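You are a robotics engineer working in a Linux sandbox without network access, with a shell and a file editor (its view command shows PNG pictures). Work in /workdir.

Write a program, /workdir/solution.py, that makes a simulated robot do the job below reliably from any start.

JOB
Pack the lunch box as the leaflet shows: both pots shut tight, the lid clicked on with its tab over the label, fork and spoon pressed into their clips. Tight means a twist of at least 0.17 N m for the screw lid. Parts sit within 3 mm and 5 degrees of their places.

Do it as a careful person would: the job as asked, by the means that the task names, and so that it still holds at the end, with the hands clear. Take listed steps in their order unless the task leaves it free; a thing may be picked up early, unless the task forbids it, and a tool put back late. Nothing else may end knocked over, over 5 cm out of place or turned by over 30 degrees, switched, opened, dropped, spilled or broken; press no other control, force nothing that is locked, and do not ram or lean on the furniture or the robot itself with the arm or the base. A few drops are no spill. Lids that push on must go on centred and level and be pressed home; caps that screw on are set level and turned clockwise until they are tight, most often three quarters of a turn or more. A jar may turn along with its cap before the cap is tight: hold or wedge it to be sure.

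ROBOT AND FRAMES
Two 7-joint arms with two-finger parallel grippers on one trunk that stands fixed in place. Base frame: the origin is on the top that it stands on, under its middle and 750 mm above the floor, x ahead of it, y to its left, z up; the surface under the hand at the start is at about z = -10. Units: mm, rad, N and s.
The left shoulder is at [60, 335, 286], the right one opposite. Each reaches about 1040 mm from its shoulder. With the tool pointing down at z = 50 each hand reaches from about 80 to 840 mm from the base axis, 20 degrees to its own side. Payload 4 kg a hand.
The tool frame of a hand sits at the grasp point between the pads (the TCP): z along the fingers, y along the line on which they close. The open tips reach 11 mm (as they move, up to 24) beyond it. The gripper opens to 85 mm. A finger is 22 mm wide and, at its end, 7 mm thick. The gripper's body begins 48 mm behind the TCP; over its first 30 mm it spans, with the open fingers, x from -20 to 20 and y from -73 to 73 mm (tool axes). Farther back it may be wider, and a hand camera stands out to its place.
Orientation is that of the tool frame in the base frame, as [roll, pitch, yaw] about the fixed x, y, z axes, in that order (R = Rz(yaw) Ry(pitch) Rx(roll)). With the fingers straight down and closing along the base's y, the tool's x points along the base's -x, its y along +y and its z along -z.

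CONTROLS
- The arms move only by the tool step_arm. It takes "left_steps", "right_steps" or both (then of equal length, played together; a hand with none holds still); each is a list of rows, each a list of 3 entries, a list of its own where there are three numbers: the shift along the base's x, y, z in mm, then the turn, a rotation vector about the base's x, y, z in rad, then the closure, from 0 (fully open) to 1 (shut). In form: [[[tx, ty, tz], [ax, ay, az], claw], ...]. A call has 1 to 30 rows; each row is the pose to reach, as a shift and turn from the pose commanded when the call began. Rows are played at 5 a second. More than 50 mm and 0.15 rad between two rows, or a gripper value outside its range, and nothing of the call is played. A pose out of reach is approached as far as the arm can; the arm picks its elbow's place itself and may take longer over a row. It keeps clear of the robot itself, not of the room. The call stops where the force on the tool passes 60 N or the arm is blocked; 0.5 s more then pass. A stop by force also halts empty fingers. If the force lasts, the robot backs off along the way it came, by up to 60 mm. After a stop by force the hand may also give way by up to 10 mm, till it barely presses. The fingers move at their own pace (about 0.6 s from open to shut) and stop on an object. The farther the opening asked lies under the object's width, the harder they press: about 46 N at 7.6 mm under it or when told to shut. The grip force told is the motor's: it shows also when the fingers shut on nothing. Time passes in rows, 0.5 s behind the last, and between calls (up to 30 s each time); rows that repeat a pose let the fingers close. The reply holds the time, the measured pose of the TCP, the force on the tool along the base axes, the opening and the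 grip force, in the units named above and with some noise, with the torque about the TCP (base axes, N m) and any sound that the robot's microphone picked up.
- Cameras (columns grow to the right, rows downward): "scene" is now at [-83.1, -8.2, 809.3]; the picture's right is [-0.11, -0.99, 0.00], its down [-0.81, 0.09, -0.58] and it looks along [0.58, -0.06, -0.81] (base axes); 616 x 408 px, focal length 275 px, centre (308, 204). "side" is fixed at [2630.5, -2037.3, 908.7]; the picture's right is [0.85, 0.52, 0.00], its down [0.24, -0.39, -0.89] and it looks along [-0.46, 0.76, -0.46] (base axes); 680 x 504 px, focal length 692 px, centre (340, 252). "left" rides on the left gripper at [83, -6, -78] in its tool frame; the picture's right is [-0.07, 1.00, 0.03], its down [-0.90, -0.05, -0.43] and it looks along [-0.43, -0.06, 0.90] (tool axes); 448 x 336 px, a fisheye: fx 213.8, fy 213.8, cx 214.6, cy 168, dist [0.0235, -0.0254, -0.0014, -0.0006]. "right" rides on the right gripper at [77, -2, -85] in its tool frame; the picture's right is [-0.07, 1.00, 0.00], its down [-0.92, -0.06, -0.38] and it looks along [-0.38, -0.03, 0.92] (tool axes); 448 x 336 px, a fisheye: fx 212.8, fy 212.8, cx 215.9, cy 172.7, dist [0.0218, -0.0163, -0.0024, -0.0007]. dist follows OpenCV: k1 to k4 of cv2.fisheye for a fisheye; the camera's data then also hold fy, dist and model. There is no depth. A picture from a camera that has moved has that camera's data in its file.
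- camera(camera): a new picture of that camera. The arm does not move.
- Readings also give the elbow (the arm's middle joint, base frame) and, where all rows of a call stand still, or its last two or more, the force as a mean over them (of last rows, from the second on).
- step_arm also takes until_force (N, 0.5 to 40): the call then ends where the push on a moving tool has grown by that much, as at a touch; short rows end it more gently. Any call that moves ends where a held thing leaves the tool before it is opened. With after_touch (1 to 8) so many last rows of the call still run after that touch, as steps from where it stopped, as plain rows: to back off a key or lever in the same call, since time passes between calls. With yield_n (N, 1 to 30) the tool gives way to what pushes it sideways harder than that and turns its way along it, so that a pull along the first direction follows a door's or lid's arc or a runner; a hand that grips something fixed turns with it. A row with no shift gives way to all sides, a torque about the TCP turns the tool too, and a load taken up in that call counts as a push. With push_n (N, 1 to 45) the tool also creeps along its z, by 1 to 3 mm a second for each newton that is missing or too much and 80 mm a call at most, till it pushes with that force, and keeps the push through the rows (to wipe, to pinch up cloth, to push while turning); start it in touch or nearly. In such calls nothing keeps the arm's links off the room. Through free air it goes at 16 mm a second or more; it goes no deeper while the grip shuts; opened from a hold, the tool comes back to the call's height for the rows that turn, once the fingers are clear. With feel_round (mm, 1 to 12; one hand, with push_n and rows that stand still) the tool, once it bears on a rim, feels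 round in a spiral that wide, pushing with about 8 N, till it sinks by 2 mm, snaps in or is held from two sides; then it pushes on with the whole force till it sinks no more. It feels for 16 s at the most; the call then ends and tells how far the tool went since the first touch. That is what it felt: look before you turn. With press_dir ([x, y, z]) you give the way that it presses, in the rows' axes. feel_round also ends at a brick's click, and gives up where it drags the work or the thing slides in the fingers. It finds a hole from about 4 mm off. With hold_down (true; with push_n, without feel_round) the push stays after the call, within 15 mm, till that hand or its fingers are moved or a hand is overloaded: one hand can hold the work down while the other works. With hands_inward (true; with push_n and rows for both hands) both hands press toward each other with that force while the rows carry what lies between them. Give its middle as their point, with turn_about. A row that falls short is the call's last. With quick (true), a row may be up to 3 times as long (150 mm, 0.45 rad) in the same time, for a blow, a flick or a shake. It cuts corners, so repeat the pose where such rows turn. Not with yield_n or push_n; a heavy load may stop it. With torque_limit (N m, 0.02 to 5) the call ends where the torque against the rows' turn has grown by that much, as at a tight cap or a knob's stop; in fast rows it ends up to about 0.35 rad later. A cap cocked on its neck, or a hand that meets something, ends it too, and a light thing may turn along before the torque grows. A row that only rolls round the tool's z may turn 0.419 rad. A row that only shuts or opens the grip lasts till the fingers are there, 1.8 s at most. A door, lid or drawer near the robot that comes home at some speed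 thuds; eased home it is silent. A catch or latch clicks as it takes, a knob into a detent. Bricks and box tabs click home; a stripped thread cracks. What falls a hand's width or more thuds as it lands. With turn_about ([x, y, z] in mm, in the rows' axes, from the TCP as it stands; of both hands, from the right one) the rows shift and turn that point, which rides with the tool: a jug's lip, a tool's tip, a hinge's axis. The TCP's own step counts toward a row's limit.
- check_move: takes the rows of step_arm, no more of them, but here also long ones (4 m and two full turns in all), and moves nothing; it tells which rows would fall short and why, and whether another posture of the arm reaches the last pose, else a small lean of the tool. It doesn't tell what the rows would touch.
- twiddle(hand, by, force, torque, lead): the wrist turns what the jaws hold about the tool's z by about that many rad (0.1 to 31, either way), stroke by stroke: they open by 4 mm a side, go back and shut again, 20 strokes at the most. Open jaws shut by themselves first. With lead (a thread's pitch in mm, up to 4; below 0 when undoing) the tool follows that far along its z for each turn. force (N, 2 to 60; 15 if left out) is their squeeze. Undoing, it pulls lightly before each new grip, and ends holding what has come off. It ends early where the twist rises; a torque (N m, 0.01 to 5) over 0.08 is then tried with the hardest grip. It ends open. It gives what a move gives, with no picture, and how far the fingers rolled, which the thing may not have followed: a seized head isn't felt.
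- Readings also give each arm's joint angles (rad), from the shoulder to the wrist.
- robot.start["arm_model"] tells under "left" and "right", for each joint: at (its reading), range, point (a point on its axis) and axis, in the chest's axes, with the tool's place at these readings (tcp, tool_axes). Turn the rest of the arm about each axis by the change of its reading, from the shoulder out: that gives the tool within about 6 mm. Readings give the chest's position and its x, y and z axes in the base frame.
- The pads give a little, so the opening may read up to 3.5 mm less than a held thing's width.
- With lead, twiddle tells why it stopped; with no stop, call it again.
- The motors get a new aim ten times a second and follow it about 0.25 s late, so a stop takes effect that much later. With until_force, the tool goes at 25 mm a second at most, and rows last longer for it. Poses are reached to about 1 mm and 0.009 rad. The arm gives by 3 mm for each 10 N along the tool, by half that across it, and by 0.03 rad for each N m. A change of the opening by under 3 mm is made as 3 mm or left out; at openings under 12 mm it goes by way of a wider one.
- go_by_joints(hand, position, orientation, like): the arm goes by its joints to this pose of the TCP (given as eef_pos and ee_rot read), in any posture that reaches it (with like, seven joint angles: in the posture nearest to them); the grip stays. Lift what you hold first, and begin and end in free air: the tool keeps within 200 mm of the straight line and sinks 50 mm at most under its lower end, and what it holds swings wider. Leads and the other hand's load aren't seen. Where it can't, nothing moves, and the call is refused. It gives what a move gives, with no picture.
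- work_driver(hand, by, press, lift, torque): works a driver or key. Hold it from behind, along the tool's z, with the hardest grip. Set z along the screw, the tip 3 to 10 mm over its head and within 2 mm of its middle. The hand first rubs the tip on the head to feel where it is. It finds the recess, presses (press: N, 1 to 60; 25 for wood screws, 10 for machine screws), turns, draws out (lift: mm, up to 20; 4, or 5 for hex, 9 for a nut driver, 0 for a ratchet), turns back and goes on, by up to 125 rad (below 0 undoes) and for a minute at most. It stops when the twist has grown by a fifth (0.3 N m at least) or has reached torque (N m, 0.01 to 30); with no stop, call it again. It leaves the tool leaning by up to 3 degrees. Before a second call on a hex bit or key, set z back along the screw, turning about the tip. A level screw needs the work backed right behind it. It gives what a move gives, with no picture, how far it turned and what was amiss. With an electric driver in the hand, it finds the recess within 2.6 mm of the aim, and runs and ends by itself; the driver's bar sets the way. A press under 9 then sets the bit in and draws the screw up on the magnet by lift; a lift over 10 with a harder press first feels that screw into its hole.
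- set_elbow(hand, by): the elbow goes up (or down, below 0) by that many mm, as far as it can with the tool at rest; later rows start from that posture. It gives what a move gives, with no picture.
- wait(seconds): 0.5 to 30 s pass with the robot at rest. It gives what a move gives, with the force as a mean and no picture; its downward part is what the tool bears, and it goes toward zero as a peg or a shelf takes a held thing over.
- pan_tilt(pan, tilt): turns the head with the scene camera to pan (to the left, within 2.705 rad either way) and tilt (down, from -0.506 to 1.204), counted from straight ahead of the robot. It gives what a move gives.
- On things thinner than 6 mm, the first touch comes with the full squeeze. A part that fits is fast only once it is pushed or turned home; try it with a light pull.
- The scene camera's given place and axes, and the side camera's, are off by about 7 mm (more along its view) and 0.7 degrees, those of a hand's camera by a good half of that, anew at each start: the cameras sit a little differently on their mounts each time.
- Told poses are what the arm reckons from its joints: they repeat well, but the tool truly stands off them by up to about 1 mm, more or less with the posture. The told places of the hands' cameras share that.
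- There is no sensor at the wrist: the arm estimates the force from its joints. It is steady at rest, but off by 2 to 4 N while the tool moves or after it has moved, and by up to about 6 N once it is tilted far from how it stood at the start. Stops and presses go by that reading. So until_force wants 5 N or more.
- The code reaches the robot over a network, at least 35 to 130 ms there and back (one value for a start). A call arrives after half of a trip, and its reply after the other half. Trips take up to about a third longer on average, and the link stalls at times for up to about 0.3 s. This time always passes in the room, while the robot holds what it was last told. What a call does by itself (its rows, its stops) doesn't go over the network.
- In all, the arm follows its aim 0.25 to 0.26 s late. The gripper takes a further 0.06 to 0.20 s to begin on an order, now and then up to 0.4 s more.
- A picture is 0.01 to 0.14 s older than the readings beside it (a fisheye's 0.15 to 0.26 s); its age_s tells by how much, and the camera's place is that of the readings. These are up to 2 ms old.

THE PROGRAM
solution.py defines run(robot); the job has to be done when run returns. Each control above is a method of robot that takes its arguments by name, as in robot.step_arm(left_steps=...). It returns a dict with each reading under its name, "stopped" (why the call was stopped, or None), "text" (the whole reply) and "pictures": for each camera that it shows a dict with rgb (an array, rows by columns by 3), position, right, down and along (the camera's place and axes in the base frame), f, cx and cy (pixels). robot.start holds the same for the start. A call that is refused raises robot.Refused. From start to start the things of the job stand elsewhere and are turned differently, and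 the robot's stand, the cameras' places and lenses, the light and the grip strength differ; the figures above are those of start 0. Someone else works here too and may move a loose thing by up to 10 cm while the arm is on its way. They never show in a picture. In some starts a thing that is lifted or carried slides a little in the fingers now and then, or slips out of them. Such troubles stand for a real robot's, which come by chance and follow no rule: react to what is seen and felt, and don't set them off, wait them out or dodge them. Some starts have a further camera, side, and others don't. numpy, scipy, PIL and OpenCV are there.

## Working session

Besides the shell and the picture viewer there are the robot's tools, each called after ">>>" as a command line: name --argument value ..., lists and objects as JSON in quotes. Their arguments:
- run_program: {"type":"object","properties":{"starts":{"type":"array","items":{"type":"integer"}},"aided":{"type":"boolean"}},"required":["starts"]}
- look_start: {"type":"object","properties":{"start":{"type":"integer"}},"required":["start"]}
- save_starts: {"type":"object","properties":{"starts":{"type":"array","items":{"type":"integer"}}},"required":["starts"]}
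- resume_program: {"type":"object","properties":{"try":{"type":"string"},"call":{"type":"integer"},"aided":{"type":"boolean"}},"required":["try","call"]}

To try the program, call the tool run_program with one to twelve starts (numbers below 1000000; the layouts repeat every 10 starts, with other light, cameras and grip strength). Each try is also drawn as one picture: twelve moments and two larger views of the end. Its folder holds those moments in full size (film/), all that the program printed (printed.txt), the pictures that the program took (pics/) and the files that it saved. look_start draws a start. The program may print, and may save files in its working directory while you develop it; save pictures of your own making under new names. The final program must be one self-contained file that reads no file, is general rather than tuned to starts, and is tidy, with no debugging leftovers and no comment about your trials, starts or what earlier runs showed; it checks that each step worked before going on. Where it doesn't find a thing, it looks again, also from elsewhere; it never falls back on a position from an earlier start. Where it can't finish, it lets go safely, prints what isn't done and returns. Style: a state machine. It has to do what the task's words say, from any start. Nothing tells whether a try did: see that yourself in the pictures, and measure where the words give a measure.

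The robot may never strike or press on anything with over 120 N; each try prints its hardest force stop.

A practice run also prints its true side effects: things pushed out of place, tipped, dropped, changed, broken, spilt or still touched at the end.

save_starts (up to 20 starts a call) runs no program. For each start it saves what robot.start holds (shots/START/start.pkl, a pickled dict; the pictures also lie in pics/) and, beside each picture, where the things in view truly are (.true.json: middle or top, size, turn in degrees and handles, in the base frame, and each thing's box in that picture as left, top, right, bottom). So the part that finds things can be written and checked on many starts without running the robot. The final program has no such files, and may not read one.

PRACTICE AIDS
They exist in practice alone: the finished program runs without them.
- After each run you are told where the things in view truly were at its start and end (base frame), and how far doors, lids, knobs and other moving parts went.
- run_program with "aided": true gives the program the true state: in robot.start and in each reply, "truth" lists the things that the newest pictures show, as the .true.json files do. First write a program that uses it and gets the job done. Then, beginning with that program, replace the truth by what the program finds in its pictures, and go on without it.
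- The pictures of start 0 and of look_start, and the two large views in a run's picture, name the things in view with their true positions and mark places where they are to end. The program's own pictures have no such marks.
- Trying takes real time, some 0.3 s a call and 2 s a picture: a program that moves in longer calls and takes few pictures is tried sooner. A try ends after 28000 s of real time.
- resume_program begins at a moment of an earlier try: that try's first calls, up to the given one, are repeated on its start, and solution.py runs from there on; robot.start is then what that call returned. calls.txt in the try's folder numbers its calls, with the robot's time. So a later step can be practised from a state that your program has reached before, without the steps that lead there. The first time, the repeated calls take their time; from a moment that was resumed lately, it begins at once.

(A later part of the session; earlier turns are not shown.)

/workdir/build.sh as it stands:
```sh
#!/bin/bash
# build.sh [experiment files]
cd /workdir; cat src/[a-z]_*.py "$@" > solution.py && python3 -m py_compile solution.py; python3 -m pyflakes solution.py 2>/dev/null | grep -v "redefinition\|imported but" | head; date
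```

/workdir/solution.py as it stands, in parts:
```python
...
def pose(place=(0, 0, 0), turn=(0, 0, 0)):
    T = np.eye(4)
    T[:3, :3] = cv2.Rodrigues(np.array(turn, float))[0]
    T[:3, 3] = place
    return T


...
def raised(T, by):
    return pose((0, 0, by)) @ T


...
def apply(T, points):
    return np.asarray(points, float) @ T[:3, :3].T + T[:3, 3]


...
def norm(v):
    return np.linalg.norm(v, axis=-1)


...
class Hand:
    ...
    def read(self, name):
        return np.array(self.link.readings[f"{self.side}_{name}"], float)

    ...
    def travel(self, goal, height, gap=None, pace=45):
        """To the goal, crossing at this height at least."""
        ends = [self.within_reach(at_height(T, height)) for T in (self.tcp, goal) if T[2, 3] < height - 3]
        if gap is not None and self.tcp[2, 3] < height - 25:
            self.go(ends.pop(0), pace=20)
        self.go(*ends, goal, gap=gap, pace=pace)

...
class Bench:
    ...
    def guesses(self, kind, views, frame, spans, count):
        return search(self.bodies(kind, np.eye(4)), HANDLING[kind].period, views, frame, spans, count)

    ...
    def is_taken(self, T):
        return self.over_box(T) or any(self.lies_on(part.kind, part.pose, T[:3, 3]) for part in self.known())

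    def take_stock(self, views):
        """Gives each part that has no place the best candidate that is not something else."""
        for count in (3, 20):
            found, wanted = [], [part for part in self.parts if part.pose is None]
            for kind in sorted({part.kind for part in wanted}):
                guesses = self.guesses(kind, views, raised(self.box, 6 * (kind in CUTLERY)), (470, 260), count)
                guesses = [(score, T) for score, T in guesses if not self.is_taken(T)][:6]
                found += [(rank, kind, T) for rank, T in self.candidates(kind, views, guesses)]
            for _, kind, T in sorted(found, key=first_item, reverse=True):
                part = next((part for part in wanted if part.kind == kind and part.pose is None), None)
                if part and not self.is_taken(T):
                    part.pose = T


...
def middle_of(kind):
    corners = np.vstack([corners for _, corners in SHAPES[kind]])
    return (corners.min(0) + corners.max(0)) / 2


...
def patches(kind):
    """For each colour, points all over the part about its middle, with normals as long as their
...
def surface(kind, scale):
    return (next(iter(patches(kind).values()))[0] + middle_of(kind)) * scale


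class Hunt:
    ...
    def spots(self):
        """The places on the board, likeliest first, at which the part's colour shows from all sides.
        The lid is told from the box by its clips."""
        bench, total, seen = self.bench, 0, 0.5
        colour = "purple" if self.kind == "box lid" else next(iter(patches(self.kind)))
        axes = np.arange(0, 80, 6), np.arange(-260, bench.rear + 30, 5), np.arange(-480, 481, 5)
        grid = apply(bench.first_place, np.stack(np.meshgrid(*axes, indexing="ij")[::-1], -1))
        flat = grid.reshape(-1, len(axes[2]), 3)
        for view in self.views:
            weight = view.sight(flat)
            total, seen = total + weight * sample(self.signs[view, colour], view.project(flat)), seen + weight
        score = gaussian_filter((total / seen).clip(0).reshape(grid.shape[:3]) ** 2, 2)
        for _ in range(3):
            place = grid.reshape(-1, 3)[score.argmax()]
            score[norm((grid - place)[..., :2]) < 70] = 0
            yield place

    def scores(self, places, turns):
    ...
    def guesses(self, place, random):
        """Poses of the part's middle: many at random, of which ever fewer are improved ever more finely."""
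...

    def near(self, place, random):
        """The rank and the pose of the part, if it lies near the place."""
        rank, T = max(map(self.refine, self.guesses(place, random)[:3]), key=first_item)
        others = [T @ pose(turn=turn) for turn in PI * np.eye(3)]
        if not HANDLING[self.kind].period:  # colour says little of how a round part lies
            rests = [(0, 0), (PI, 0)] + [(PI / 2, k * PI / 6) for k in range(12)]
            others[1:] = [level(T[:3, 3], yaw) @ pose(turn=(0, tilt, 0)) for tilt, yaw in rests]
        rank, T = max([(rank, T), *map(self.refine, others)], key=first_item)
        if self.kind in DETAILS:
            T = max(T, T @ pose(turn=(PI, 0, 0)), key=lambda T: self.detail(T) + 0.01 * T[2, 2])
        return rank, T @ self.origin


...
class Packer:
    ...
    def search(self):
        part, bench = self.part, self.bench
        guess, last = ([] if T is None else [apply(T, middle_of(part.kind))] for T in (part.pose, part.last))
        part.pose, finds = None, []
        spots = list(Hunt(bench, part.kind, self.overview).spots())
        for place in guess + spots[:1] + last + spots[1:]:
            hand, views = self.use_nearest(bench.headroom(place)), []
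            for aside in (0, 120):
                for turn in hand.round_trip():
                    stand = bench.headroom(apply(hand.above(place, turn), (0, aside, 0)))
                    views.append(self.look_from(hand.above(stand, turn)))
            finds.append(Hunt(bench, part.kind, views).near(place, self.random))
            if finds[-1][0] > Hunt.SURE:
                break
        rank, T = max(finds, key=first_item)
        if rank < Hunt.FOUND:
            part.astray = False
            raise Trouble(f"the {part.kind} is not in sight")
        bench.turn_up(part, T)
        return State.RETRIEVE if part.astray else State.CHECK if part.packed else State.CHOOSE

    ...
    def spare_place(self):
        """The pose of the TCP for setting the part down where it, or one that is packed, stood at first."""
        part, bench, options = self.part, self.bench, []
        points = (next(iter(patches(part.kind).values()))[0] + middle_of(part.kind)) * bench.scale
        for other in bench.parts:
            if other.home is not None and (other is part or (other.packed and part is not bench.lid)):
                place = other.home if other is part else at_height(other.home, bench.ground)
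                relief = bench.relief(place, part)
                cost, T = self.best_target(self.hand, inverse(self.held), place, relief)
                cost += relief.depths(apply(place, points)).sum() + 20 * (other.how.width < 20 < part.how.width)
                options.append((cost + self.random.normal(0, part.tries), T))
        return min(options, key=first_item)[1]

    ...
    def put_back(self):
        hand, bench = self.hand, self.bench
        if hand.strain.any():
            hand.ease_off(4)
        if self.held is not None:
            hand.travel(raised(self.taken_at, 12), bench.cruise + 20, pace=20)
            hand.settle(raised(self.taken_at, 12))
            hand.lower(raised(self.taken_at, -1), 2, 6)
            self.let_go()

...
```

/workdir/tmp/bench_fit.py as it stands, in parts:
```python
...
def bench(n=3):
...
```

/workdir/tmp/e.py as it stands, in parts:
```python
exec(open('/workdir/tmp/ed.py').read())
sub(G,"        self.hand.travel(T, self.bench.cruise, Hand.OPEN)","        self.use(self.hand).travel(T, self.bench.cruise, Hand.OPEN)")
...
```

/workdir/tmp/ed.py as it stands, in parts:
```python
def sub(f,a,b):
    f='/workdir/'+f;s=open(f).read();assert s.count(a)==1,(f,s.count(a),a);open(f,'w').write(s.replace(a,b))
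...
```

```bash
cd /workdir && ls runs 2>/dev/null | tail -3; ls; cat tmp/ev.sh; d=$(ls -d */034*69* 2>/dev/null | head -1); echo $d; grep -n "" $d/trace.txt | sed -n 8,70p | cut -c1-220
```

```text
034_start67
034_start68
034_start69
__pycache__
build.sh
exp
explib.py
pics
runs
shots
solution.py
src
start0
tmp
for r in "$@"; do echo "-- $r"; grep -h "@\|>>>\|thud\|crack\|Error" runs/$r/trace.txt | sed 's/^ *\([0-9]*\) *[0-9.]* /\1 /' | cut -c1-130; done
runs/034_start69
8:  66  149.5 locate left m 98 0 98 true-est [-0.7  0.7 -0.1] yaw 0.4 tilt 0 gap 84.9 0.0 w -0.8
9:  77  161.3 grasp left m 93 true-est [-0.7  0.7 -0.1] yaw 0.4 tilt 0 gap 2.7 35.0 w -0.8
10:  80  165.6    in hand 1.00 [-0.8  0.4 -4.7  0.   1.2  0.2] 1.00 [-0.4  0.9 -2.3  0.   1.   0.1] true-est [-0.8  0.7  0.3] yaw 0.2 tilt 0 gap 2.7
11:  81  167.3 carry left m 100 100 99 99
12:  90  181.5    met at 0.1 [-0. -0.]
13:  92  183.5 seat -> RELEASE d [ 0.08 -0.48  0.09] push 10.4 w -1.0 yaw 180
14: 101  197.4 check left m 94 97 lon[-0.  -0.2]-0.1 true-est [0.5 0.2 0.3] yaw 0.3 tilt 0
15: 101  197.4 == LOCATE short divider
16: 106  207.2 locate right m 100 0 100 true-est [ 0.7 -0.7 -0.1] yaw 0.2 tilt 0 gap 84.9 0.0 w 0.5
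17: 115  217.4 grasp right m 90 true-est [ 0.7 -0.7 -0.1] yaw 0.2 tilt 0 gap 2.7 35.8 w 0.5
18: 116  219.6    ! stopped in row 6 (right hand): the held thing left the tool; the commanded pose is now the measured one 
19: 119  222.9    in hand SLID 1.00 [0.1 0.1 0.  0.  0.8 0. ] 0.02 [2.4 1.3 0.8 0.  1.2 0. ] true-est [150.4  43.7  79.5] yaw 27.3 tilt 90 gap 0.0
20: 119  222.9 >>> CARRY: the short divider has slipped from the fingers
21: 119  222.9 recover right 
22: 137  261.2 take_stock [('short divider', 'true-est [1.3 1.1 0.1] yaw 0.3 tilt 0')]
23: 137  261.2 == SEARCH short divider
24: 157  317.3 @ found short divider [ -80. -151.    2.] tilt 89 true 90 e1 astray 
25: 157  317.3 search right m 99 99 99 99 99 99
26: 157  317.3 @ plan right w 38.0 lean 0 askew 90
27: 167  342.1 retrieve right 
28: 183  377.3 hand_over left 
29: 192  393.9 set_back left 
30: 192  393.9 == SEARCH short divider
31: 226  456.7 @ found short divider [  82. -126.   19.] tilt 0 true 0 e1  
32: 226  456.7 search right m 29 29 29 29 29 29 65 42 16 96 96 96
33: 226  456.7 == SEARCH short divider
34: 293  584.1 @ found short divider [  82. -125.   19.] tilt 0 true 0 e1  
35: 293  584.1 search right m 40 40 40 41 41 41 0 92 22 91 91 91 0
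36: 293  584.1 == LOCATE short divider
37: 298  593.8 locate right m 97 73 true-est [ 0.5 -0.6 -0.1] yaw 0.2 tilt 0 gap 84.9 0.0 w 0.9
38: 309  605.3 grasp right m 95 true-est [ 0.7  0.4 -0.1] yaw 0.2 tilt 0 gap 2.7 35.6 w 0.9
39: 312  611.1    in hand 0.90 [ 0.1 -0.1  1.2  0.  -0.4  0.1] 0.86 [ 0.5  0.3  1.4  0.  -0.4  0.2] true-est [ 0.9  0.3 -0.8] yaw 0.3 tilt 0 gap 2.7
40: 313  612.8 carry right m 90 86 84 83
41: 320  624.8    met at -0.0 [-0.  0.]
42: 321  625.9 seat -> RELEASE d [ 0.49 -0.01 -0.01] push 8.8 w -0.8 yaw -90
43: 330  641.2 check right m 98 75 sho[0.2 0.8]0.1 true-est [0.2 0.8 0.3] yaw 0.2 tilt 0
44: 330  641.2 == LOCATE short divider
45: 335  649.9 locate right m 0 0 true-est [-106.1 -134.6   -4.6] yaw 85.2 tilt 0 gap 85.2 0.0 w 0.9
46: 352  682.3 take_stock [('short divider', 'true-est [0.6 0.  0.1] yaw -0.4 tilt 0')]
47: 352  682.3 == LOCATE short divider
48: 356  699.5 locate left m 93 0 true-est [-0.8  0.5 -0.1] yaw -0.7 tilt 0 gap 85.2 0.1 w -0.8
49: 365  709.6 grasp left m 96 true-est [-0.8  0.5 -0.1] yaw 0.3 tilt 0 gap 2.7 35.9 w -0.8
50: 368  715.3    in hand 1.00 [-0.6  0.5 -1.   0.   0.6 -0.2] 0.91 [-1.   0.1  0.8  0.   0.6  0.1] true-est [-0.1 -0.5  0.2] yaw 0.4 tilt 0 gap 2.7
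51: 369  717.0 carry left m 100 90 62 62
52: 375  728.2    met at 0.1 [0. 0.]
53: 376  729.4 seat -> RELEASE d [ 0.13 -0.27 -0.01] push 9.4 w 0.5 yaw -90
54: 385  744.7 check left m 96 77 sho[ 0.3 -0.5]0.2 true-est [0.6 0.  0.3] yaw 0.6 tilt 0
55: 385  744.7 == LOCATE raisin pot
56: 389  751.2 locate left m 86 86 true-est [-0.8 -0.2 -0.6] yaw 0.0 tilt 0 gap 85.2 0.2 w 0.1
57: 402  765.8 grasp left m 61 true-est [-0.8 -0.2 -0.6] yaw 0.0 tilt 0 gap 43.5 3.7 w 0.1
58: 405  772.9    in hand 0.62 [-0.5  0.4  0.5  0.   0.6  0. ] 0.90 [ 0.  -0.4 -0.2  0.   0.3  0. ] true-est [-0.7 -0.9  0.5] yaw 0.0 tilt 0 gap 43.5
59: 407  774.8    in hand 0.62 [-0.5  0.4  0.5  0.   0.6  0. ] 0.96 [ 0.6  0.1 -0.1  0.   0.4 -0. ] true-est [-0.5  0.9  0.1] yaw 0.0 tilt 0 gap 43.5
60: 408  776.5 carry left m 62 90 88 94 62 95
61: 415  785.3 seat -> RELEASE d [0.2  0.01 0.39] push -0.4 w -1.7 yaw 135
62: 424  799.6 check left m 94 77 rai[0.3 0.2] true-est [ 0.6  0.6 -0.2] yaw 0.0 tilt 0
63: 424  799.6 == LOCATE dip pot
64: 428  806.7 locate left m 94 94 true-est [-1.1 -0.8 -0.6] yaw 0.0 tilt 0 gap 85.2 0.1 w 0.1
65: 439  818.5 grasp left m 82 true-est [-0.7  0.1 -0.6] yaw 0.0 tilt 0 gap 44.1 1.4 w 0.1
66: 446  834.3 @ dropped dip pot
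67: 449  838.3    in hand SLID 0.87 [ 0.4 -0.1 -0.1  0.  -1.3 -0. ] 0.03 [-3.4  0.3 -1.8  0.   1.7  0. ] true-est [-394.   121.5   68.7] yaw 0.0 tilt 83 gap 43.5
68: 449  838.3 >>> CARRY: the dip pot has slipped from the fingers
69: 449  838.3 recover left 
70: 466  871.7 take_stock [('dip pot', '')]
```

```bash
cd /workdir && cat tmp/ed.py && cat > tmp/e1.py <<'EOF'
exec(open('tmp/ed.py').read())
sub(F,'''                part = next((part for part in wanted if part.kind == kind and part.pose is None), None)
                if part and not self.is_taken(T):
                    part.pose = T
''','''                twins = [part for part in wanted if part.kind == kind and part.pose is None]
                ways = [30 if part.astray or part.home is None else norm((part.home - T)[:2, 3]) for part in twins]
                if twins and not self.is_taken(T):
                    twins[np.argmin(ways)].pose = T
''')
sub(S,'''    def near(self, place, random):
        """The rank and the pose of the part, if it lies near the place."""
        rank, T = max(map(self.refine, self.guesses(place, random)[:3]), key=first_item)
''','''    def near(self, hint, random):
        """The rank and the pose of the part, if its middle lies near the hint."""
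        rank, T = max(map(self.refine, [hint] + self.guesses(hint[:3, 3], random)[:3]), key=first_item)
''')
sub(S,'''            yield place
''','''            yield pose(place)
''')
sub(G,'''        guess, last = ([] if T is None else [apply(T, middle_of(part.kind))] for T in (part.pose, part.last))
''','''        guess, last = ([] if T is None else [T @ pose(middle_of(part.kind))] for T in (part.pose, part.last))
''')
sub(G,'''        for place in guess + spots[:1] + last + spots[1:]:
''','''        for hint in guess + spots[:1] + last + spots[1:]:
            place = hint[:3, 3]
''')
sub(G,'''views).near(place, self.random))''','''views).near(hint, self.random))''')
sub(G,'''        if self.held is not None:
            hand.travel(raised(self.taken_at, 12), bench.cruise + 20, pace=20)
''','''        if self.held is not None:
            self.part.astray |= self.part.tries > 1  # it may be the wrong way up
            hand.travel(raised(self.taken_at, 12), bench.cruise + 20, pace=20)
''')
sub(G,'''        points = (next(iter(patches(part.kind).values()))[0] + middle_of(part.kind)) * bench.scale
''','''        points = surface(part.kind, bench.scale)
''')
EOF
python tmp/e1.py && ./build.sh exp/log.py && python -c "import solution" && python -m pyflakes solution.py | head
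```

```text
def sub(f,a,b):
    f='/workdir/'+f;s=open(f).read();assert s.count(a)==1,(f,s.count(a),a);open(f,'w').write(s.replace(a,b))
def between(f,a,b,new):
    f='/workdir/'+f;s=open(f).read();i=s.index(a);j=s.index(b,i) if b else len(s);open(f,'w').write(s[:i]+new+s[j:])
A,B,C,E,F,G='src/a_geom.py','src/b_view.py','src/c_kinds.py','src/e_hand.py','src/f_bench.py','src/h_packer.py';S='src/g_stray.py'
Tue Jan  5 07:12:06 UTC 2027
python3.13: No module named pyflakes
```

>>> run_program --starts '[70,71,72,73,74,75,76,77]'

```text
start 70: the program ran to its end; ended at 1330 s after 896 calls; force stops 0; side effects: none; picture: runs/035_start70/film.png
truly, at the start (base frame, mm): long divider middle [362.0, -115.0, 21.0], turned -71.0 degrees; short divider middle [607.0, -219.0, 21.0], turned 76.0 degrees; short divider middle [596.0, -10.0, 21.0], turned -85.0 degrees; dip pot middle [364.0, 30.0, 19.0], turned 94.0 degrees; raisin pot middle [422.0, 194.0, 19.0], turned -100.0 degrees; baking cup middle [517.0, 42.0, 13.0], turned 94.0 degrees; mini quiche middle [580.0, 109.0, 15.0], turned -102.0 degrees; baking cup middle [511.0, 125.0, 13.0], turned 94.0 degrees; mini quiche middle [368.0, 103.0, 15.0], turned -149.0 degrees; clementine middle [483.0, 206.0, 21.0], turned 29.0 degrees; ice pack middle [349.0, 205.0, 14.0], turned -12.0 degrees; snap lid middle [422.0, 49.0, 7.0], turned -153.0 degrees; screw lid middle [438.0, 110.0, 7.0], turned 60.0 degrees; lunch box lid middle [460.0, -374.0, 16.0], turned -86.0 degrees; lunch fork middle [574.0, -383.0, 13.0], turned -76.0 degrees; lunch spoon middle [628.0, -373.0, 13.0], turned 94.0 degrees
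truly, at the end (base frame, mm): long divider middle [487.0, -132.0, 24.0], turned -86.0 degrees; short divider middle [485.0, -97.0, 24.0], turned 4.0 degrees; short divider middle [489.0, -167.0, 24.0], turned -176.0 degrees; dip pot middle [455.0, -205.0, 23.0], turned 94.0 degrees; raisin pot middle [528.0, -200.0, 23.0], turned -72.0 degrees; baking cup middle [450.0, -136.0, 16.0], turned 104.0 degrees; mini quiche middle [523.0, -130.0, 21.0], turned 3.0 degrees; baking cup middle [524.0, -130.0, 16.0], turned 110.0 degrees; mini quiche middle [450.0, -135.0, 21.0], turned -149.0 degrees; clementine middle [447.0, -64.0, 25.0], turned -91.0 degrees; ice pack middle [518.0, -60.0, 18.0], turned 94.0 degrees; snap lid middle [455.0, -205.0, 38.0], turned 147.0 degrees; screw lid middle [528.0, -200.0, 38.0], turned -97.0 degrees; lunch box lid middle [491.0, -132.0, 60.0], turned 94.0 degrees; lunch fork middle [531.0, -131.0, 65.0], turned 94.0 degrees; lunch spoon middle [444.0, -137.0, 65.0], turned 93.0 degrees
[186] GRASP: the fingers met something on their way down to the raisin pot
[896] The lunch box is packed.

start 71: the program ran to its end; ended at 1096 s after 577 calls; force stops 0; side effects: none; picture: runs/035_start71/film.png
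truly, at the start (base frame, mm): long divider middle [314.0, -135.0, 26.0], turned -54.0 degrees; short divider middle [583.0, -64.0, 26.0], turned -68.0 degrees; short divider middle [479.0, 80.0, 26.0], turned -54.0 degrees; dip pot middle [161.0, 144.0, 25.0], turned 31.0 degrees; raisin pot middle [184.0, 85.0, 25.0], turned 28.0 degrees; baking cup middle [370.0, 102.0, 18.0], turned 126.0 degrees; mini quiche middle [227.0, 186.0, 20.0], turned 112.0 degrees; baking cup middle [320.0, 171.0, 18.0], turned 126.0 degrees; mini quiche middle [270.0, 228.0, 20.0], turned 17.0 degrees; clementine middle [245.0, -6.0, 26.0], turned 142.0 degrees; ice pack middle [393.0, 197.0, 19.0], turned 163.0 degrees; snap lid middle [246.0, 125.0, 13.0], turned -72.0 degrees; screw lid middle [292.0, 52.0, 13.0], turned 145.0 degrees; lunch box lid middle [546.0, -304.0, 21.0], turned -69.0 degrees; lunch fork middle [640.0, -204.0, 18.0], turned 122.0 degrees; lunch spoon middle [687.0, -196.0, 18.0], turned 126.0 degrees
truly, at the end (base frame, mm): long divider middle [434.0, -62.0, 30.0], turned -54.0 degrees; short divider middle [455.0, -91.0, 30.0], turned -144.0 degrees; short divider middle [413.0, -34.0, 30.0], turned -144.0 degrees; dip pot middle [447.0, -142.0, 28.0], turned 33.0 degrees; raisin pot middle [162.0, 147.0, 25.0], turned -134.0 degrees; baking cup middle [370.0, 102.0, 18.0], turned 126.0 degrees; mini quiche middle [227.0, 186.0, 20.0], turned 112.0 degrees; baking cup middle [320.0, 171.0, 18.0], turned 126.0 degrees; mini quiche middle [270.0, 228.0, 20.0], turned 17.0 degrees; clementine middle [245.0, -6.0, 26.0], turned 142.0 degrees; ice pack middle [393.0, 197.0, 19.0], turned 163.0 degrees; snap lid middle [246.0, 125.0, 13.0], turned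 -72.0 degrees; screw lid middle [162.0, 147.0, 46.0], turned -133.0 degrees; lunch box lid middle [546.0, -304.0, 21.0], turned -69.0 degrees; lunch fork middle [640.0, -204.0, 18.0], turned 122.0 degrees; lunch spoon middle [687.0, -196.0, 18.0], turned 126.0 degrees
[311] SEAT: the screw lid stops 12 mm over its place
[313] RECOVER: the right arm fell short by 15 mm
[484] SEARCH: the right arm fell short by 67 mm
[523] SEARCH: the right arm fell short by 70 mm
[558] SEARCH: the right arm fell short by 80 mm
[577] Not done: screw lid, snap lid, baking cup, baking cup, quiche, quiche, ice pack, clementine, box lid, fork, spoon

start 72: the program ran to its end; ended at 1315 s after 896 calls; force stops 0; side effects: none; picture: runs/035_start72/film.png
truly, at the start (base frame, mm): long divider middle [341.0, -109.0, 22.0], turned -71.0 degrees; short divider middle [592.0, -179.0, 22.0], turned 114.0 degrees; short divider middle [578.0, -9.0, 22.0], turned 118.0 degrees; dip pot middle [311.0, 111.0, 21.0], turned -128.0 degrees; raisin pot middle [321.0, 51.0, 21.0], turned -65.0 degrees; baking cup middle [496.0, 61.0, 14.0], turned 95.0 degrees; mini quiche middle [566.0, 134.0, 16.0], turned 3.0 degrees; baking cup middle [488.0, 145.0, 14.0], turned 95.0 degrees; mini quiche middle [302.0, 204.0, 16.0], turned -97.0 degrees; clementine middle [458.0, 246.0, 23.0], turned -159.0 degrees; ice pack middle [392.0, 232.0, 16.0], turned -60.0 degrees; snap lid middle [401.0, 39.0, 9.0], turned 89.0 degrees; screw lid middle [399.0, 124.0, 9.0], turned 136.0 degrees; lunch box lid middle [450.0, -381.0, 18.0], turned -94.0 degrees; lunch fork middle [569.0, -360.0, 14.0], turned -85.0 degrees; lunch spoon middle [609.0, -347.0, 15.0], turned 84.0 degrees
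truly, at the end (base frame, mm): long divider middle [466.0, -112.0, 26.0], turned -84.0 degrees; short divider middle [470.0, -147.0, 26.0], turned -174.0 degrees; short divider middle [462.0, -76.0, 26.0], turned 6.0 degrees; dip pot middle [437.0, -186.0, 25.0], turned -112.0 degrees; raisin pot middle [510.0, -180.0, 25.0], turned -105.0 degrees; baking cup middle [503.0, -109.0, 18.0], turned 106.0 degrees; mini quiche middle [502.0, -109.0, 23.0], turned 78.0 degrees; baking cup middle [430.0, -116.0, 18.0], turned 84.0 degrees; mini quiche middle [430.0, -116.0, 23.0], turned -112.0 degrees; clementine middle [422.0, -45.0, 27.0], turned 171.0 degrees; ice pack middle [495.0, -37.0, 19.0], turned -85.0 degrees; snap lid middle [437.0, -186.0, 40.0], turned -28.0 degrees; screw lid middle [510.0, -180.0, 40.0], turned 97.0 degrees; lunch box lid middle [470.0, -111.0, 62.0], turned 96.0 degrees; lunch fork middle [510.0, -109.0, 68.0], turned 96.0 degrees; lunch spoon middle [422.0, -118.0, 68.0], turned 96.0 degrees
[896] The lunch box is packed.

start 73: the program ran to its end; ended at 1362 s after 910 calls; force stops 0; side effects: none; picture: runs/035_start73/film.png
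truly, at the start (base frame, mm): long divider middle [348.0, -66.0, 23.0], turned -87.0 degrees; short divider middle [604.0, -157.0, 23.0], turned 109.0 degrees; short divider middle [592.0, 25.0, 23.0], turned 117.0 degrees; dip pot middle [433.0, 273.0, 21.0], turned 133.0 degrees; raisin pot middle [517.0, 298.0, 21.0], turned 26.0 degrees; baking cup middle [512.0, 119.0, 14.0], turned 93.0 degrees; mini quiche middle [360.0, 193.0, 16.0], turned -42.0 degrees; baking cup middle [508.0, 206.0, 14.0], turned 93.0 degrees; mini quiche middle [351.0, 127.0, 16.0], turned 63.0 degrees; clementine middle [349.0, 278.0, 23.0], turned 179.0 degrees; ice pack middle [586.0, 210.0, 16.0], turned 54.0 degrees; snap lid middle [444.0, 188.0, 9.0], turned -160.0 degrees; screw lid middle [414.0, 100.0, 9.0], turned -90.0 degrees; lunch box lid middle [436.0, -345.0, 18.0], turned -91.0 degrees; lunch fork middle [552.0, -339.0, 14.0], turned -95.0 degrees; lunch spoon middle [614.0, -332.0, 15.0], turned 84.0 degrees
truly, at the end (base frame, mm): long divider middle [472.0, -61.0, 26.0], turned -88.0 degrees; short divider middle [470.0, -24.0, 26.0], turned -178.0 degrees; short divider middle [473.0, -98.0, 26.0], turned -178.0 degrees; dip pot middle [436.0, -137.0, 25.0], turned 102.0 degrees; raisin pot middle [511.0, -134.0, 25.0], turned -52.0 degrees; baking cup middle [510.0, -59.0, 18.0], turned 81.0 degrees; mini quiche middle [434.0, -63.0, 23.0], turned 124.0 degrees; baking cup middle [433.0, -64.0, 18.0], turned 59.0 degrees; mini quiche middle [511.0, -59.0, 23.0], turned 76.0 degrees; clementine middle [431.0, 12.0, 27.0], turned 148.0 degrees; ice pack middle [506.0, 14.0, 20.0], turned -88.0 degrees; snap lid middle [436.0, -137.0, 41.0], turned -162.0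 degrees; screw lid middle [511.0, -134.0, 41.0], turned 166.0 degrees; lunch box lid middle [476.0, -61.0, 63.0], turned 92.0 degrees; lunch fork middle [518.0, -61.0, 70.0], turned 92.0 degrees; lunch spoon middle [426.0, -65.0, 70.0], turned 92.0 degrees
[910] The lunch box is packed.

start 74: the program ran to its end; ended at 1415 s after 906 calls; force stops 0; side effects: none; picture: runs/035_start74/film.png
truly, at the start (base frame, mm): long divider middle [338.0, -110.0, 23.0], turned -79.0 degrees; short divider middle [590.0, -157.0, 23.0], turned 66.0 degrees; short divider middle [577.0, 19.0, 23.0], turned 78.0 degrees; dip pot middle [302.0, 222.0, 21.0], turned -1.0 degrees; raisin pot middle [316.0, 160.0, 21.0], turned 21.0 degrees; baking cup middle [491.0, 91.0, 14.0], turned 98.0 degrees; mini quiche middle [409.0, 247.0, 16.0], turned 137.0 degrees; baking cup middle [480.0, 175.0, 14.0], turned 98.0 degrees; mini quiche middle [469.0, 259.0, 16.0], turned 179.0 degrees; clementine middle [327.0, 92.0, 23.0], turned -62.0 degrees; ice pack middle [553.0, 169.0, 16.0], turned -121.0 degrees; snap lid middle [407.0, 176.0, 9.0], turned -25.0 degrees; screw lid middle [425.0, 71.0, 9.0], turned 131.0 degrees; lunch box lid middle [453.0, -332.0, 18.0], turned -87.0 degrees; lunch fork middle [572.0, -330.0, 15.0], turned -89.0 degrees; lunch spoon middle [629.0, -323.0, 15.0], turned 98.0 degrees
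truly, at the end (base frame, mm): long divider middle [468.0, -84.0, 27.0], turned -83.0 degrees; short divider middle [472.0, -120.0, 27.0], turned 7.0 degrees; short divider middle [464.0, -49.0, 27.0], turned 7.0 degrees; dip pot middle [439.0, -159.0, 25.0], turned -16.0 degrees; raisin pot middle [513.0, -151.0, 25.0], turned -132.0 degrees; baking cup middle [430.0, -89.0, 18.0], turned 85.0 degrees; mini quiche middle [505.0, -79.0, 23.0], turned 107.0 degrees; baking cup middle [505.0, -79.0, 18.0], turned 76.0 degrees; mini quiche middle [431.0, -90.0, 23.0], turned -120.0 degrees; clementine middle [422.0, -18.0, 27.0], turned -78.0 degrees; ice pack middle [495.0, -9.0, 20.0], turned -84.0 degrees; snap lid middle [439.0, -159.0, 40.0], turned 65.0 degrees; screw lid middle [513.0, -151.0, 40.0], turned 161.0 degrees; lunch box lid middle [472.0, -84.0, 62.0], turned 97.0 degrees; lunch fork middle [512.0, -81.0, 68.0], turned 97.0 degrees; lunch spoon middle [424.0, -92.0, 68.0], turned 96.0 degrees
[119] CARRY: the short divider has slipped from the fingers
[906] The lunch box is packed.

start 75: the program ran to its end; ended at 1712 s after 1077 calls; force stops 0; side effects: none; picture: runs/035_start75/film.png
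truly, at the start (base frame, mm): long divider middle [327.0, -14.0, 25.0], turned -82.0 degrees; short divider middle [582.0, -90.0, 25.0], turned -59.0 degrees; short divider middle [570.0, 102.0, 25.0], turned -78.0 degrees; dip pot middle [424.0, 354.0, 23.0], turned 171.0 degrees; raisin pot middle [363.0, 317.0, 23.0], turned 3.0 degrees; baking cup middle [468.0, 180.0, 16.0], turned 98.0 degrees; mini quiche middle [300.0, 311.0, 18.0], turned 127.0 degrees; baking cup middle [456.0, 264.0, 16.0], turned 98.0 degrees; mini quiche middle [312.0, 137.0, 18.0], turned -159.0 degrees; clementine middle [308.0, 227.0, 25.0], turned -172.0 degrees; ice pack middle [529.0, 264.0, 18.0], turned 5.0 degrees; snap lid middle [382.0, 243.0, 11.0], turned 167.0 degrees; screw lid middle [403.0, 163.0, 11.0], turned -8.0 degrees; lunch box lid middle [439.0, -279.0, 20.0], turned -80.0 degrees; lunch fork middle [568.0, -249.0, 16.0], turned -70.0 degrees; lunch spoon middle [605.0, -246.0, 17.0], turned 102.0 degrees
truly, at the end (base frame, mm): long divider middle [446.0, 8.0, 29.0], turned -82.0 degrees; short divider middle [451.0, -28.0, 29.0], turned -172.0 degrees; short divider middle [441.0, 43.0, 29.0], turned 8.0 degrees; dip pot middle [419.0, -69.0, 27.0], turned 126.0 degrees; raisin pot middle [491.0, -59.0, 27.0], turned 157.0 degrees; baking cup middle [410.0, 2.0, 20.0], turned 88.0 degrees; mini quiche middle [411.0, 1.0, 25.0], turned 23.0 degrees; baking cup middle [483.0, 14.0, 20.0], turned 64.0 degrees; mini quiche middle [483.0, 14.0, 25.0], turned 170.0 degrees; clementine middle [399.0, 74.0, 29.0], turned -172.0 degrees; ice pack middle [474.0, 83.0, 22.0], turned -83.0 degrees; snap lid middle [419.0, -69.0, 42.0], turned 153.0 degrees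; screw lid middle [491.0, -59.0, 42.0], turned -172.0 degrees; lunch box lid middle [450.0, 9.0, 64.0], turned 98.0 degrees; lunch fork middle [491.0, 13.0, 70.0], turned 98.0 degrees; lunch spoon middle [403.0, 0.0, 70.0], turned 98.0 degrees
[256] GRASP: the fingers met something on their way down to the screw lid
[936] SEAT: the fork stops 7 mm over its place
[1077] The lunch box is packed.

start 76: the program ran to its end; ended at 1236 s after 829 calls; force stops 0; side effects: none; picture: runs/035_start76/film.png
truly, at the start (base frame, mm): long divider middle [342.0, -123.0, 21.0], turned -53.0 degrees; short divider middle [559.0, -59.0, 21.0], turned 116.0 degrees; short divider middle [480.0, 109.0, 21.0], turned -50.0 degrees; dip pot middle [229.0, 200.0, 19.0], turned -152.0 degrees; raisin pot middle [187.0, 75.0, 19.0], turned 43.0 degrees; baking cup middle [371.0, 108.0, 13.0], turned 127.0 degrees; mini quiche middle [165.0, 157.0, 15.0], turned -122.0 degrees; baking cup middle [321.0, 175.0, 13.0], turned 127.0 degrees; mini quiche middle [394.0, 210.0, 15.0], turned -152.0 degrees; clementine middle [239.0, -7.0, 21.0], turned -141.0 degrees; ice pack middle [266.0, 253.0, 14.0], turned -38.0 degrees; snap lid middle [272.0, 122.0, 8.0], turned -16.0 degrees; screw lid middle [303.0, 43.0, 8.0], turned 31.0 degrees; lunch box lid middle [564.0, -274.0, 16.0], turned 133.0 degrees; lunch fork middle [649.0, -208.0, 13.0], turned 127.0 degrees; lunch spoon middle [700.0, -176.0, 13.0], turned 124.0 degrees
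truly, at the end (base frame, mm): long divider middle [438.0, -57.0, 25.0], turned -53.0 degrees; short divider middle [417.0, -29.0, 25.0], turned -143.0 degrees; short divider middle [459.0, -85.0, 25.0], turned 37.0 degrees; dip pot middle [449.0, -134.0, 23.0], turned -138.0 degrees; raisin pot middle [507.0, -91.0, 23.0], turned 167.0 degrees; baking cup middle [409.0, -80.0, 16.0], turned 160.0 degrees; mini quiche middle [409.0, -79.0, 21.0], turned -124.0 degrees; baking cup middle [468.0, -34.0, 16.0], turned 51.0 degrees; mini quiche middle [468.0, -34.0, 21.0], turned -123.0 degrees; clementine middle [367.0, -22.0, 25.0], turned -109.0 degrees; ice pack middle [423.0, 22.0, 18.0], turned 127.0 degrees; snap lid middle [449.0, -134.0, 38.0], turned -1.0 degrees; screw lid middle [507.0, -91.0, 38.0], turned -72.0 degrees; lunch box lid middle [441.0, -55.0, 60.0], turned 127.0 degrees; lunch fork middle [473.0, -32.0, 65.0], turned 127.0 degrees; lunch spoon middle [404.0, -84.0, 65.0], turned 127.0 degrees
[829] The lunch box is packed.

start 77: the program ran to its end; ended at 1465 s after 904 calls; force stops 0; side effects: none; picture: runs/035_start77/film.png
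truly, at the start (base frame, mm): long divider middle [332.0, -60.0, 25.0], turned -86.0 degrees; short divider middle [600.0, -119.0, 25.0], turned -73.0 degrees; short divider middle [584.0, 47.0, 25.0], turned -58.0 degrees; dip pot middle [354.0, 110.0, 24.0], turned 37.0 degrees; raisin pot middle [459.0, 330.0, 24.0], turned 132.0 degrees; baking cup middle [493.0, 146.0, 17.0], turned 96.0 degrees; mini quiche middle [571.0, 245.0, 19.0], turned -143.0 degrees; baking cup middle [484.0, 232.0, 17.0], turned 96.0 degrees; mini quiche middle [319.0, 308.0, 19.0], turned 173.0 degrees; clementine middle [319.0, 234.0, 26.0], turned -167.0 degrees; ice pack middle [397.0, 321.0, 18.0], turned 103.0 degrees; snap lid middle [428.0, 133.0, 11.0], turned 33.0 degrees; screw lid middle [418.0, 201.0, 11.0], turned 175.0 degrees; lunch box lid middle [445.0, -287.0, 20.0], turned 86.0 degrees; lunch fork middle [582.0, -279.0, 17.0], turned -83.0 degrees; lunch spoon middle [620.0, -280.0, 17.0], turned 96.0 degrees
truly, at the end (base frame, mm): long divider middle [465.0, -33.0, 29.0], turned -85.0 degrees; short divider middle [462.0, 3.0, 29.0], turned -175.0 degrees; short divider middle [468.0, -69.0, 29.0], turned 5.0 degrees; dip pot middle [434.0, -109.0, 27.0], turned 6.0 degrees; raisin pot middle [510.0, -103.0, 27.0], turned 166.0 degrees; baking cup middle [428.0, -36.0, 20.0], turned -5.0 degrees; mini quiche middle [504.0, -29.0, 26.0], turned 96.0 degrees; baking cup middle [503.0, -30.0, 20.0], turned 61.0 degrees; mini quiche middle [428.0, -37.0, 26.0], turned 158.0 degrees; clementine middle [422.0, 37.0, 29.0], turned 178.0 degrees; ice pack middle [497.0, 42.0, 22.0], turned 94.0 degrees; snap lid middle [434.0, -109.0, 43.0], turned -56.0 degrees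; screw lid middle [510.0, -103.0, 43.0], turned 101.0 degrees; lunch box lid middle [470.0, -33.0, 65.0], turned 95.0 degrees; lunch fork middle [511.0, -31.0, 71.0], turned 95.0 degrees; lunch spoon middle [421.0, -39.0, 71.0], turned 95.0 degrees
[115] CARRY: the short divider has slipped from the fingers
[904] The lunch box is packed.
```

```bash
cd /workdir && sed -n 28,120p runs/035_start71/trace.txt | cut -c1-200
```

```text
 170  293.6    in hand 0.96 [ 1.1  0.3 -2.3  0.  -0.2 -0.1] 0.78 [-0.1  0.4  1.9  0.  -0.3 -0.3]  gap 2.8
 171  295.2 carry right m 96 78 77 78
 180  308.8    met at 0.3 [-0. -0.]
 182  310.6 seat -> RELEASE d [0.04 0.6  0.44] push 11.9 w -0.1 yaw -90
 191  325.5 check right m 93 68 sho[-0.2 -2.3]0.1 sho[-0.4 -0.2]0.1 
 191  325.5 == LOCATE raisin pot
 195  331.4 locate right m 93 93  gap 84.8 0.0 w -0.1
 202  339.6 grasp right m 77  gap 44.8 2.4 w -0.1
 205  345.5    in hand 0.72 [-1.5  0.4  2.3  0.   1.2 -0. ] 0.91 [ 1.3  0.1 -1.   0.  -0.1  0. ]  gap 44.8
 207  347.4    in hand 0.72 [-1.5  0.4  2.3  0.   1.2 -0. ] 0.96 [ 0.7  0.1 -0.9  0.  -0.  -0. ]  gap 44.8
 208  349.0 carry right m 71 90 100 100 71 96
 216  358.4 seat -> RELEASE d [-0.09 -0.09  0.14] push 1.6 w 0.9 yaw -45
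 225  372.4 check right m 93 92 sho[-0.2 -2.3]0.1 rai[-0.4  0.9] 
 225  372.4 == LOCATE dip pot
 229  380.1 locate right m 90 90  gap 85.2 0.0 w 0.1
 238  390.8 grasp right m 71  gap 44.5 2.1 w 0.1
 241  397.1    in hand 1.00 [ 6.3 -0.1 -2.5  0.  -7.6 -0. ] 0.69 [ 0.7  0.  -1.3  0.  -1.2 -0. ]  gap 44.5
 243  398.8    in hand 1.00 [ 6.3 -0.1 -2.5  0.  -7.6 -0. ] 1.00 [ 0.1  0.2 -0.4  0.  -1.5  0. ]  gap 44.5
 244  400.4 carry right m 100 69 99 99 100 100 99 99
 249  407.5 seat -> RELEASE d [-0.02  0.65  0.74] push -0.8 w 1.0 yaw -45
 258  421.4 check right m 95 90 84 sho[-0.2 -2.3]0.1 dip[-0.   0.3] 
 258  421.4 == LOCATE screw lid
 262  429.2 locate right m 100 100  gap 84.8 0.1 w 0.4
 272  440.5 grasp right m 100  gap 48.8 43.0 w 0.4
 275  445.7    in hand 0.95 [ 0.5  0.2 -0.4  0.   0.4 -0. ] 0.97 [ 1.5 -0.3  1.6  0.  -0.5 -0. ]  gap 48.8
 277  447.5    in hand 0.95 [ 0.5  0.2 -0.4  0.   0.4 -0. ] 0.96 [ 1.4  0.6  0.1  0.  -0.   0. ]  gap 48.8
 278  451.3 carry right m 94 97 97 98 94 94 94 96
 287  460.3    met at 9.1 [-0.  0.]
 294  467.6    met at 9.2 [-0. -1.]
 298  472.2    met at 9.2 [-0.  1.]
 302  476.9    met at 9.0 [-0. -2.]
 309  484.1    met at 9.1 [-0.  2.]
 311  486.3 >>> SEAT: the screw lid stops 12 mm over its place
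 313  492.7 >>> RECOVER: the right arm fell short by 15 mm
 321  504.5 recover right 
 343  552.6 take_stock [('screw lid', '')]
 343  552.6 == SEARCH screw lid
 361  597.5 search left m 97 96 96 96 96 96 96 37 35 30 42 33 40
 370  619.7 retrieve left 
 378  633.8 set_back left 
 378  633.8 == SEARCH screw lid
 400  690.2 search right m 51 95 96 95 95 95 95 32 37 32 37 41 39
 408  710.2 retrieve right 
 428  738.1 set_back right 
 428  738.1 == SEARCH screw lid
 447  782.9 search right m 92 97 95 96 96 96 96 34 45 33 28 43 39
 458  817.6 retrieve right 
 467  832.7 set_back right 
 467  832.7 == SEARCH screw lid
 484  869.0 >>> SEARCH: the right arm fell short by 67 mm
 484  869.0 recover right 
 504  910.9 take_stock [('screw lid', '')]
 504  910.9 == SEARCH screw lid
 523  965.4 >>> SEARCH: the right arm fell short by 70 mm
 523  965.4 recover right 
 541 1000.6 take_stock [('screw lid', '')]
 541 1000.6 == SEARCH screw lid
 558 1046.0 >>> SEARCH: the right arm fell short by 80 mm
 558 1046.0 recover right 
 575 1079.0 take_stock [('screw lid', '')]
 575 1079.0 == FINISH screw lid
 577 1096.2 >>> Not done: screw lid, snap lid, baking cup, baking cup, quiche, quiche, ice pack, clementine, box lid, fork, spoon
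 577 1096.2 finish left 
```

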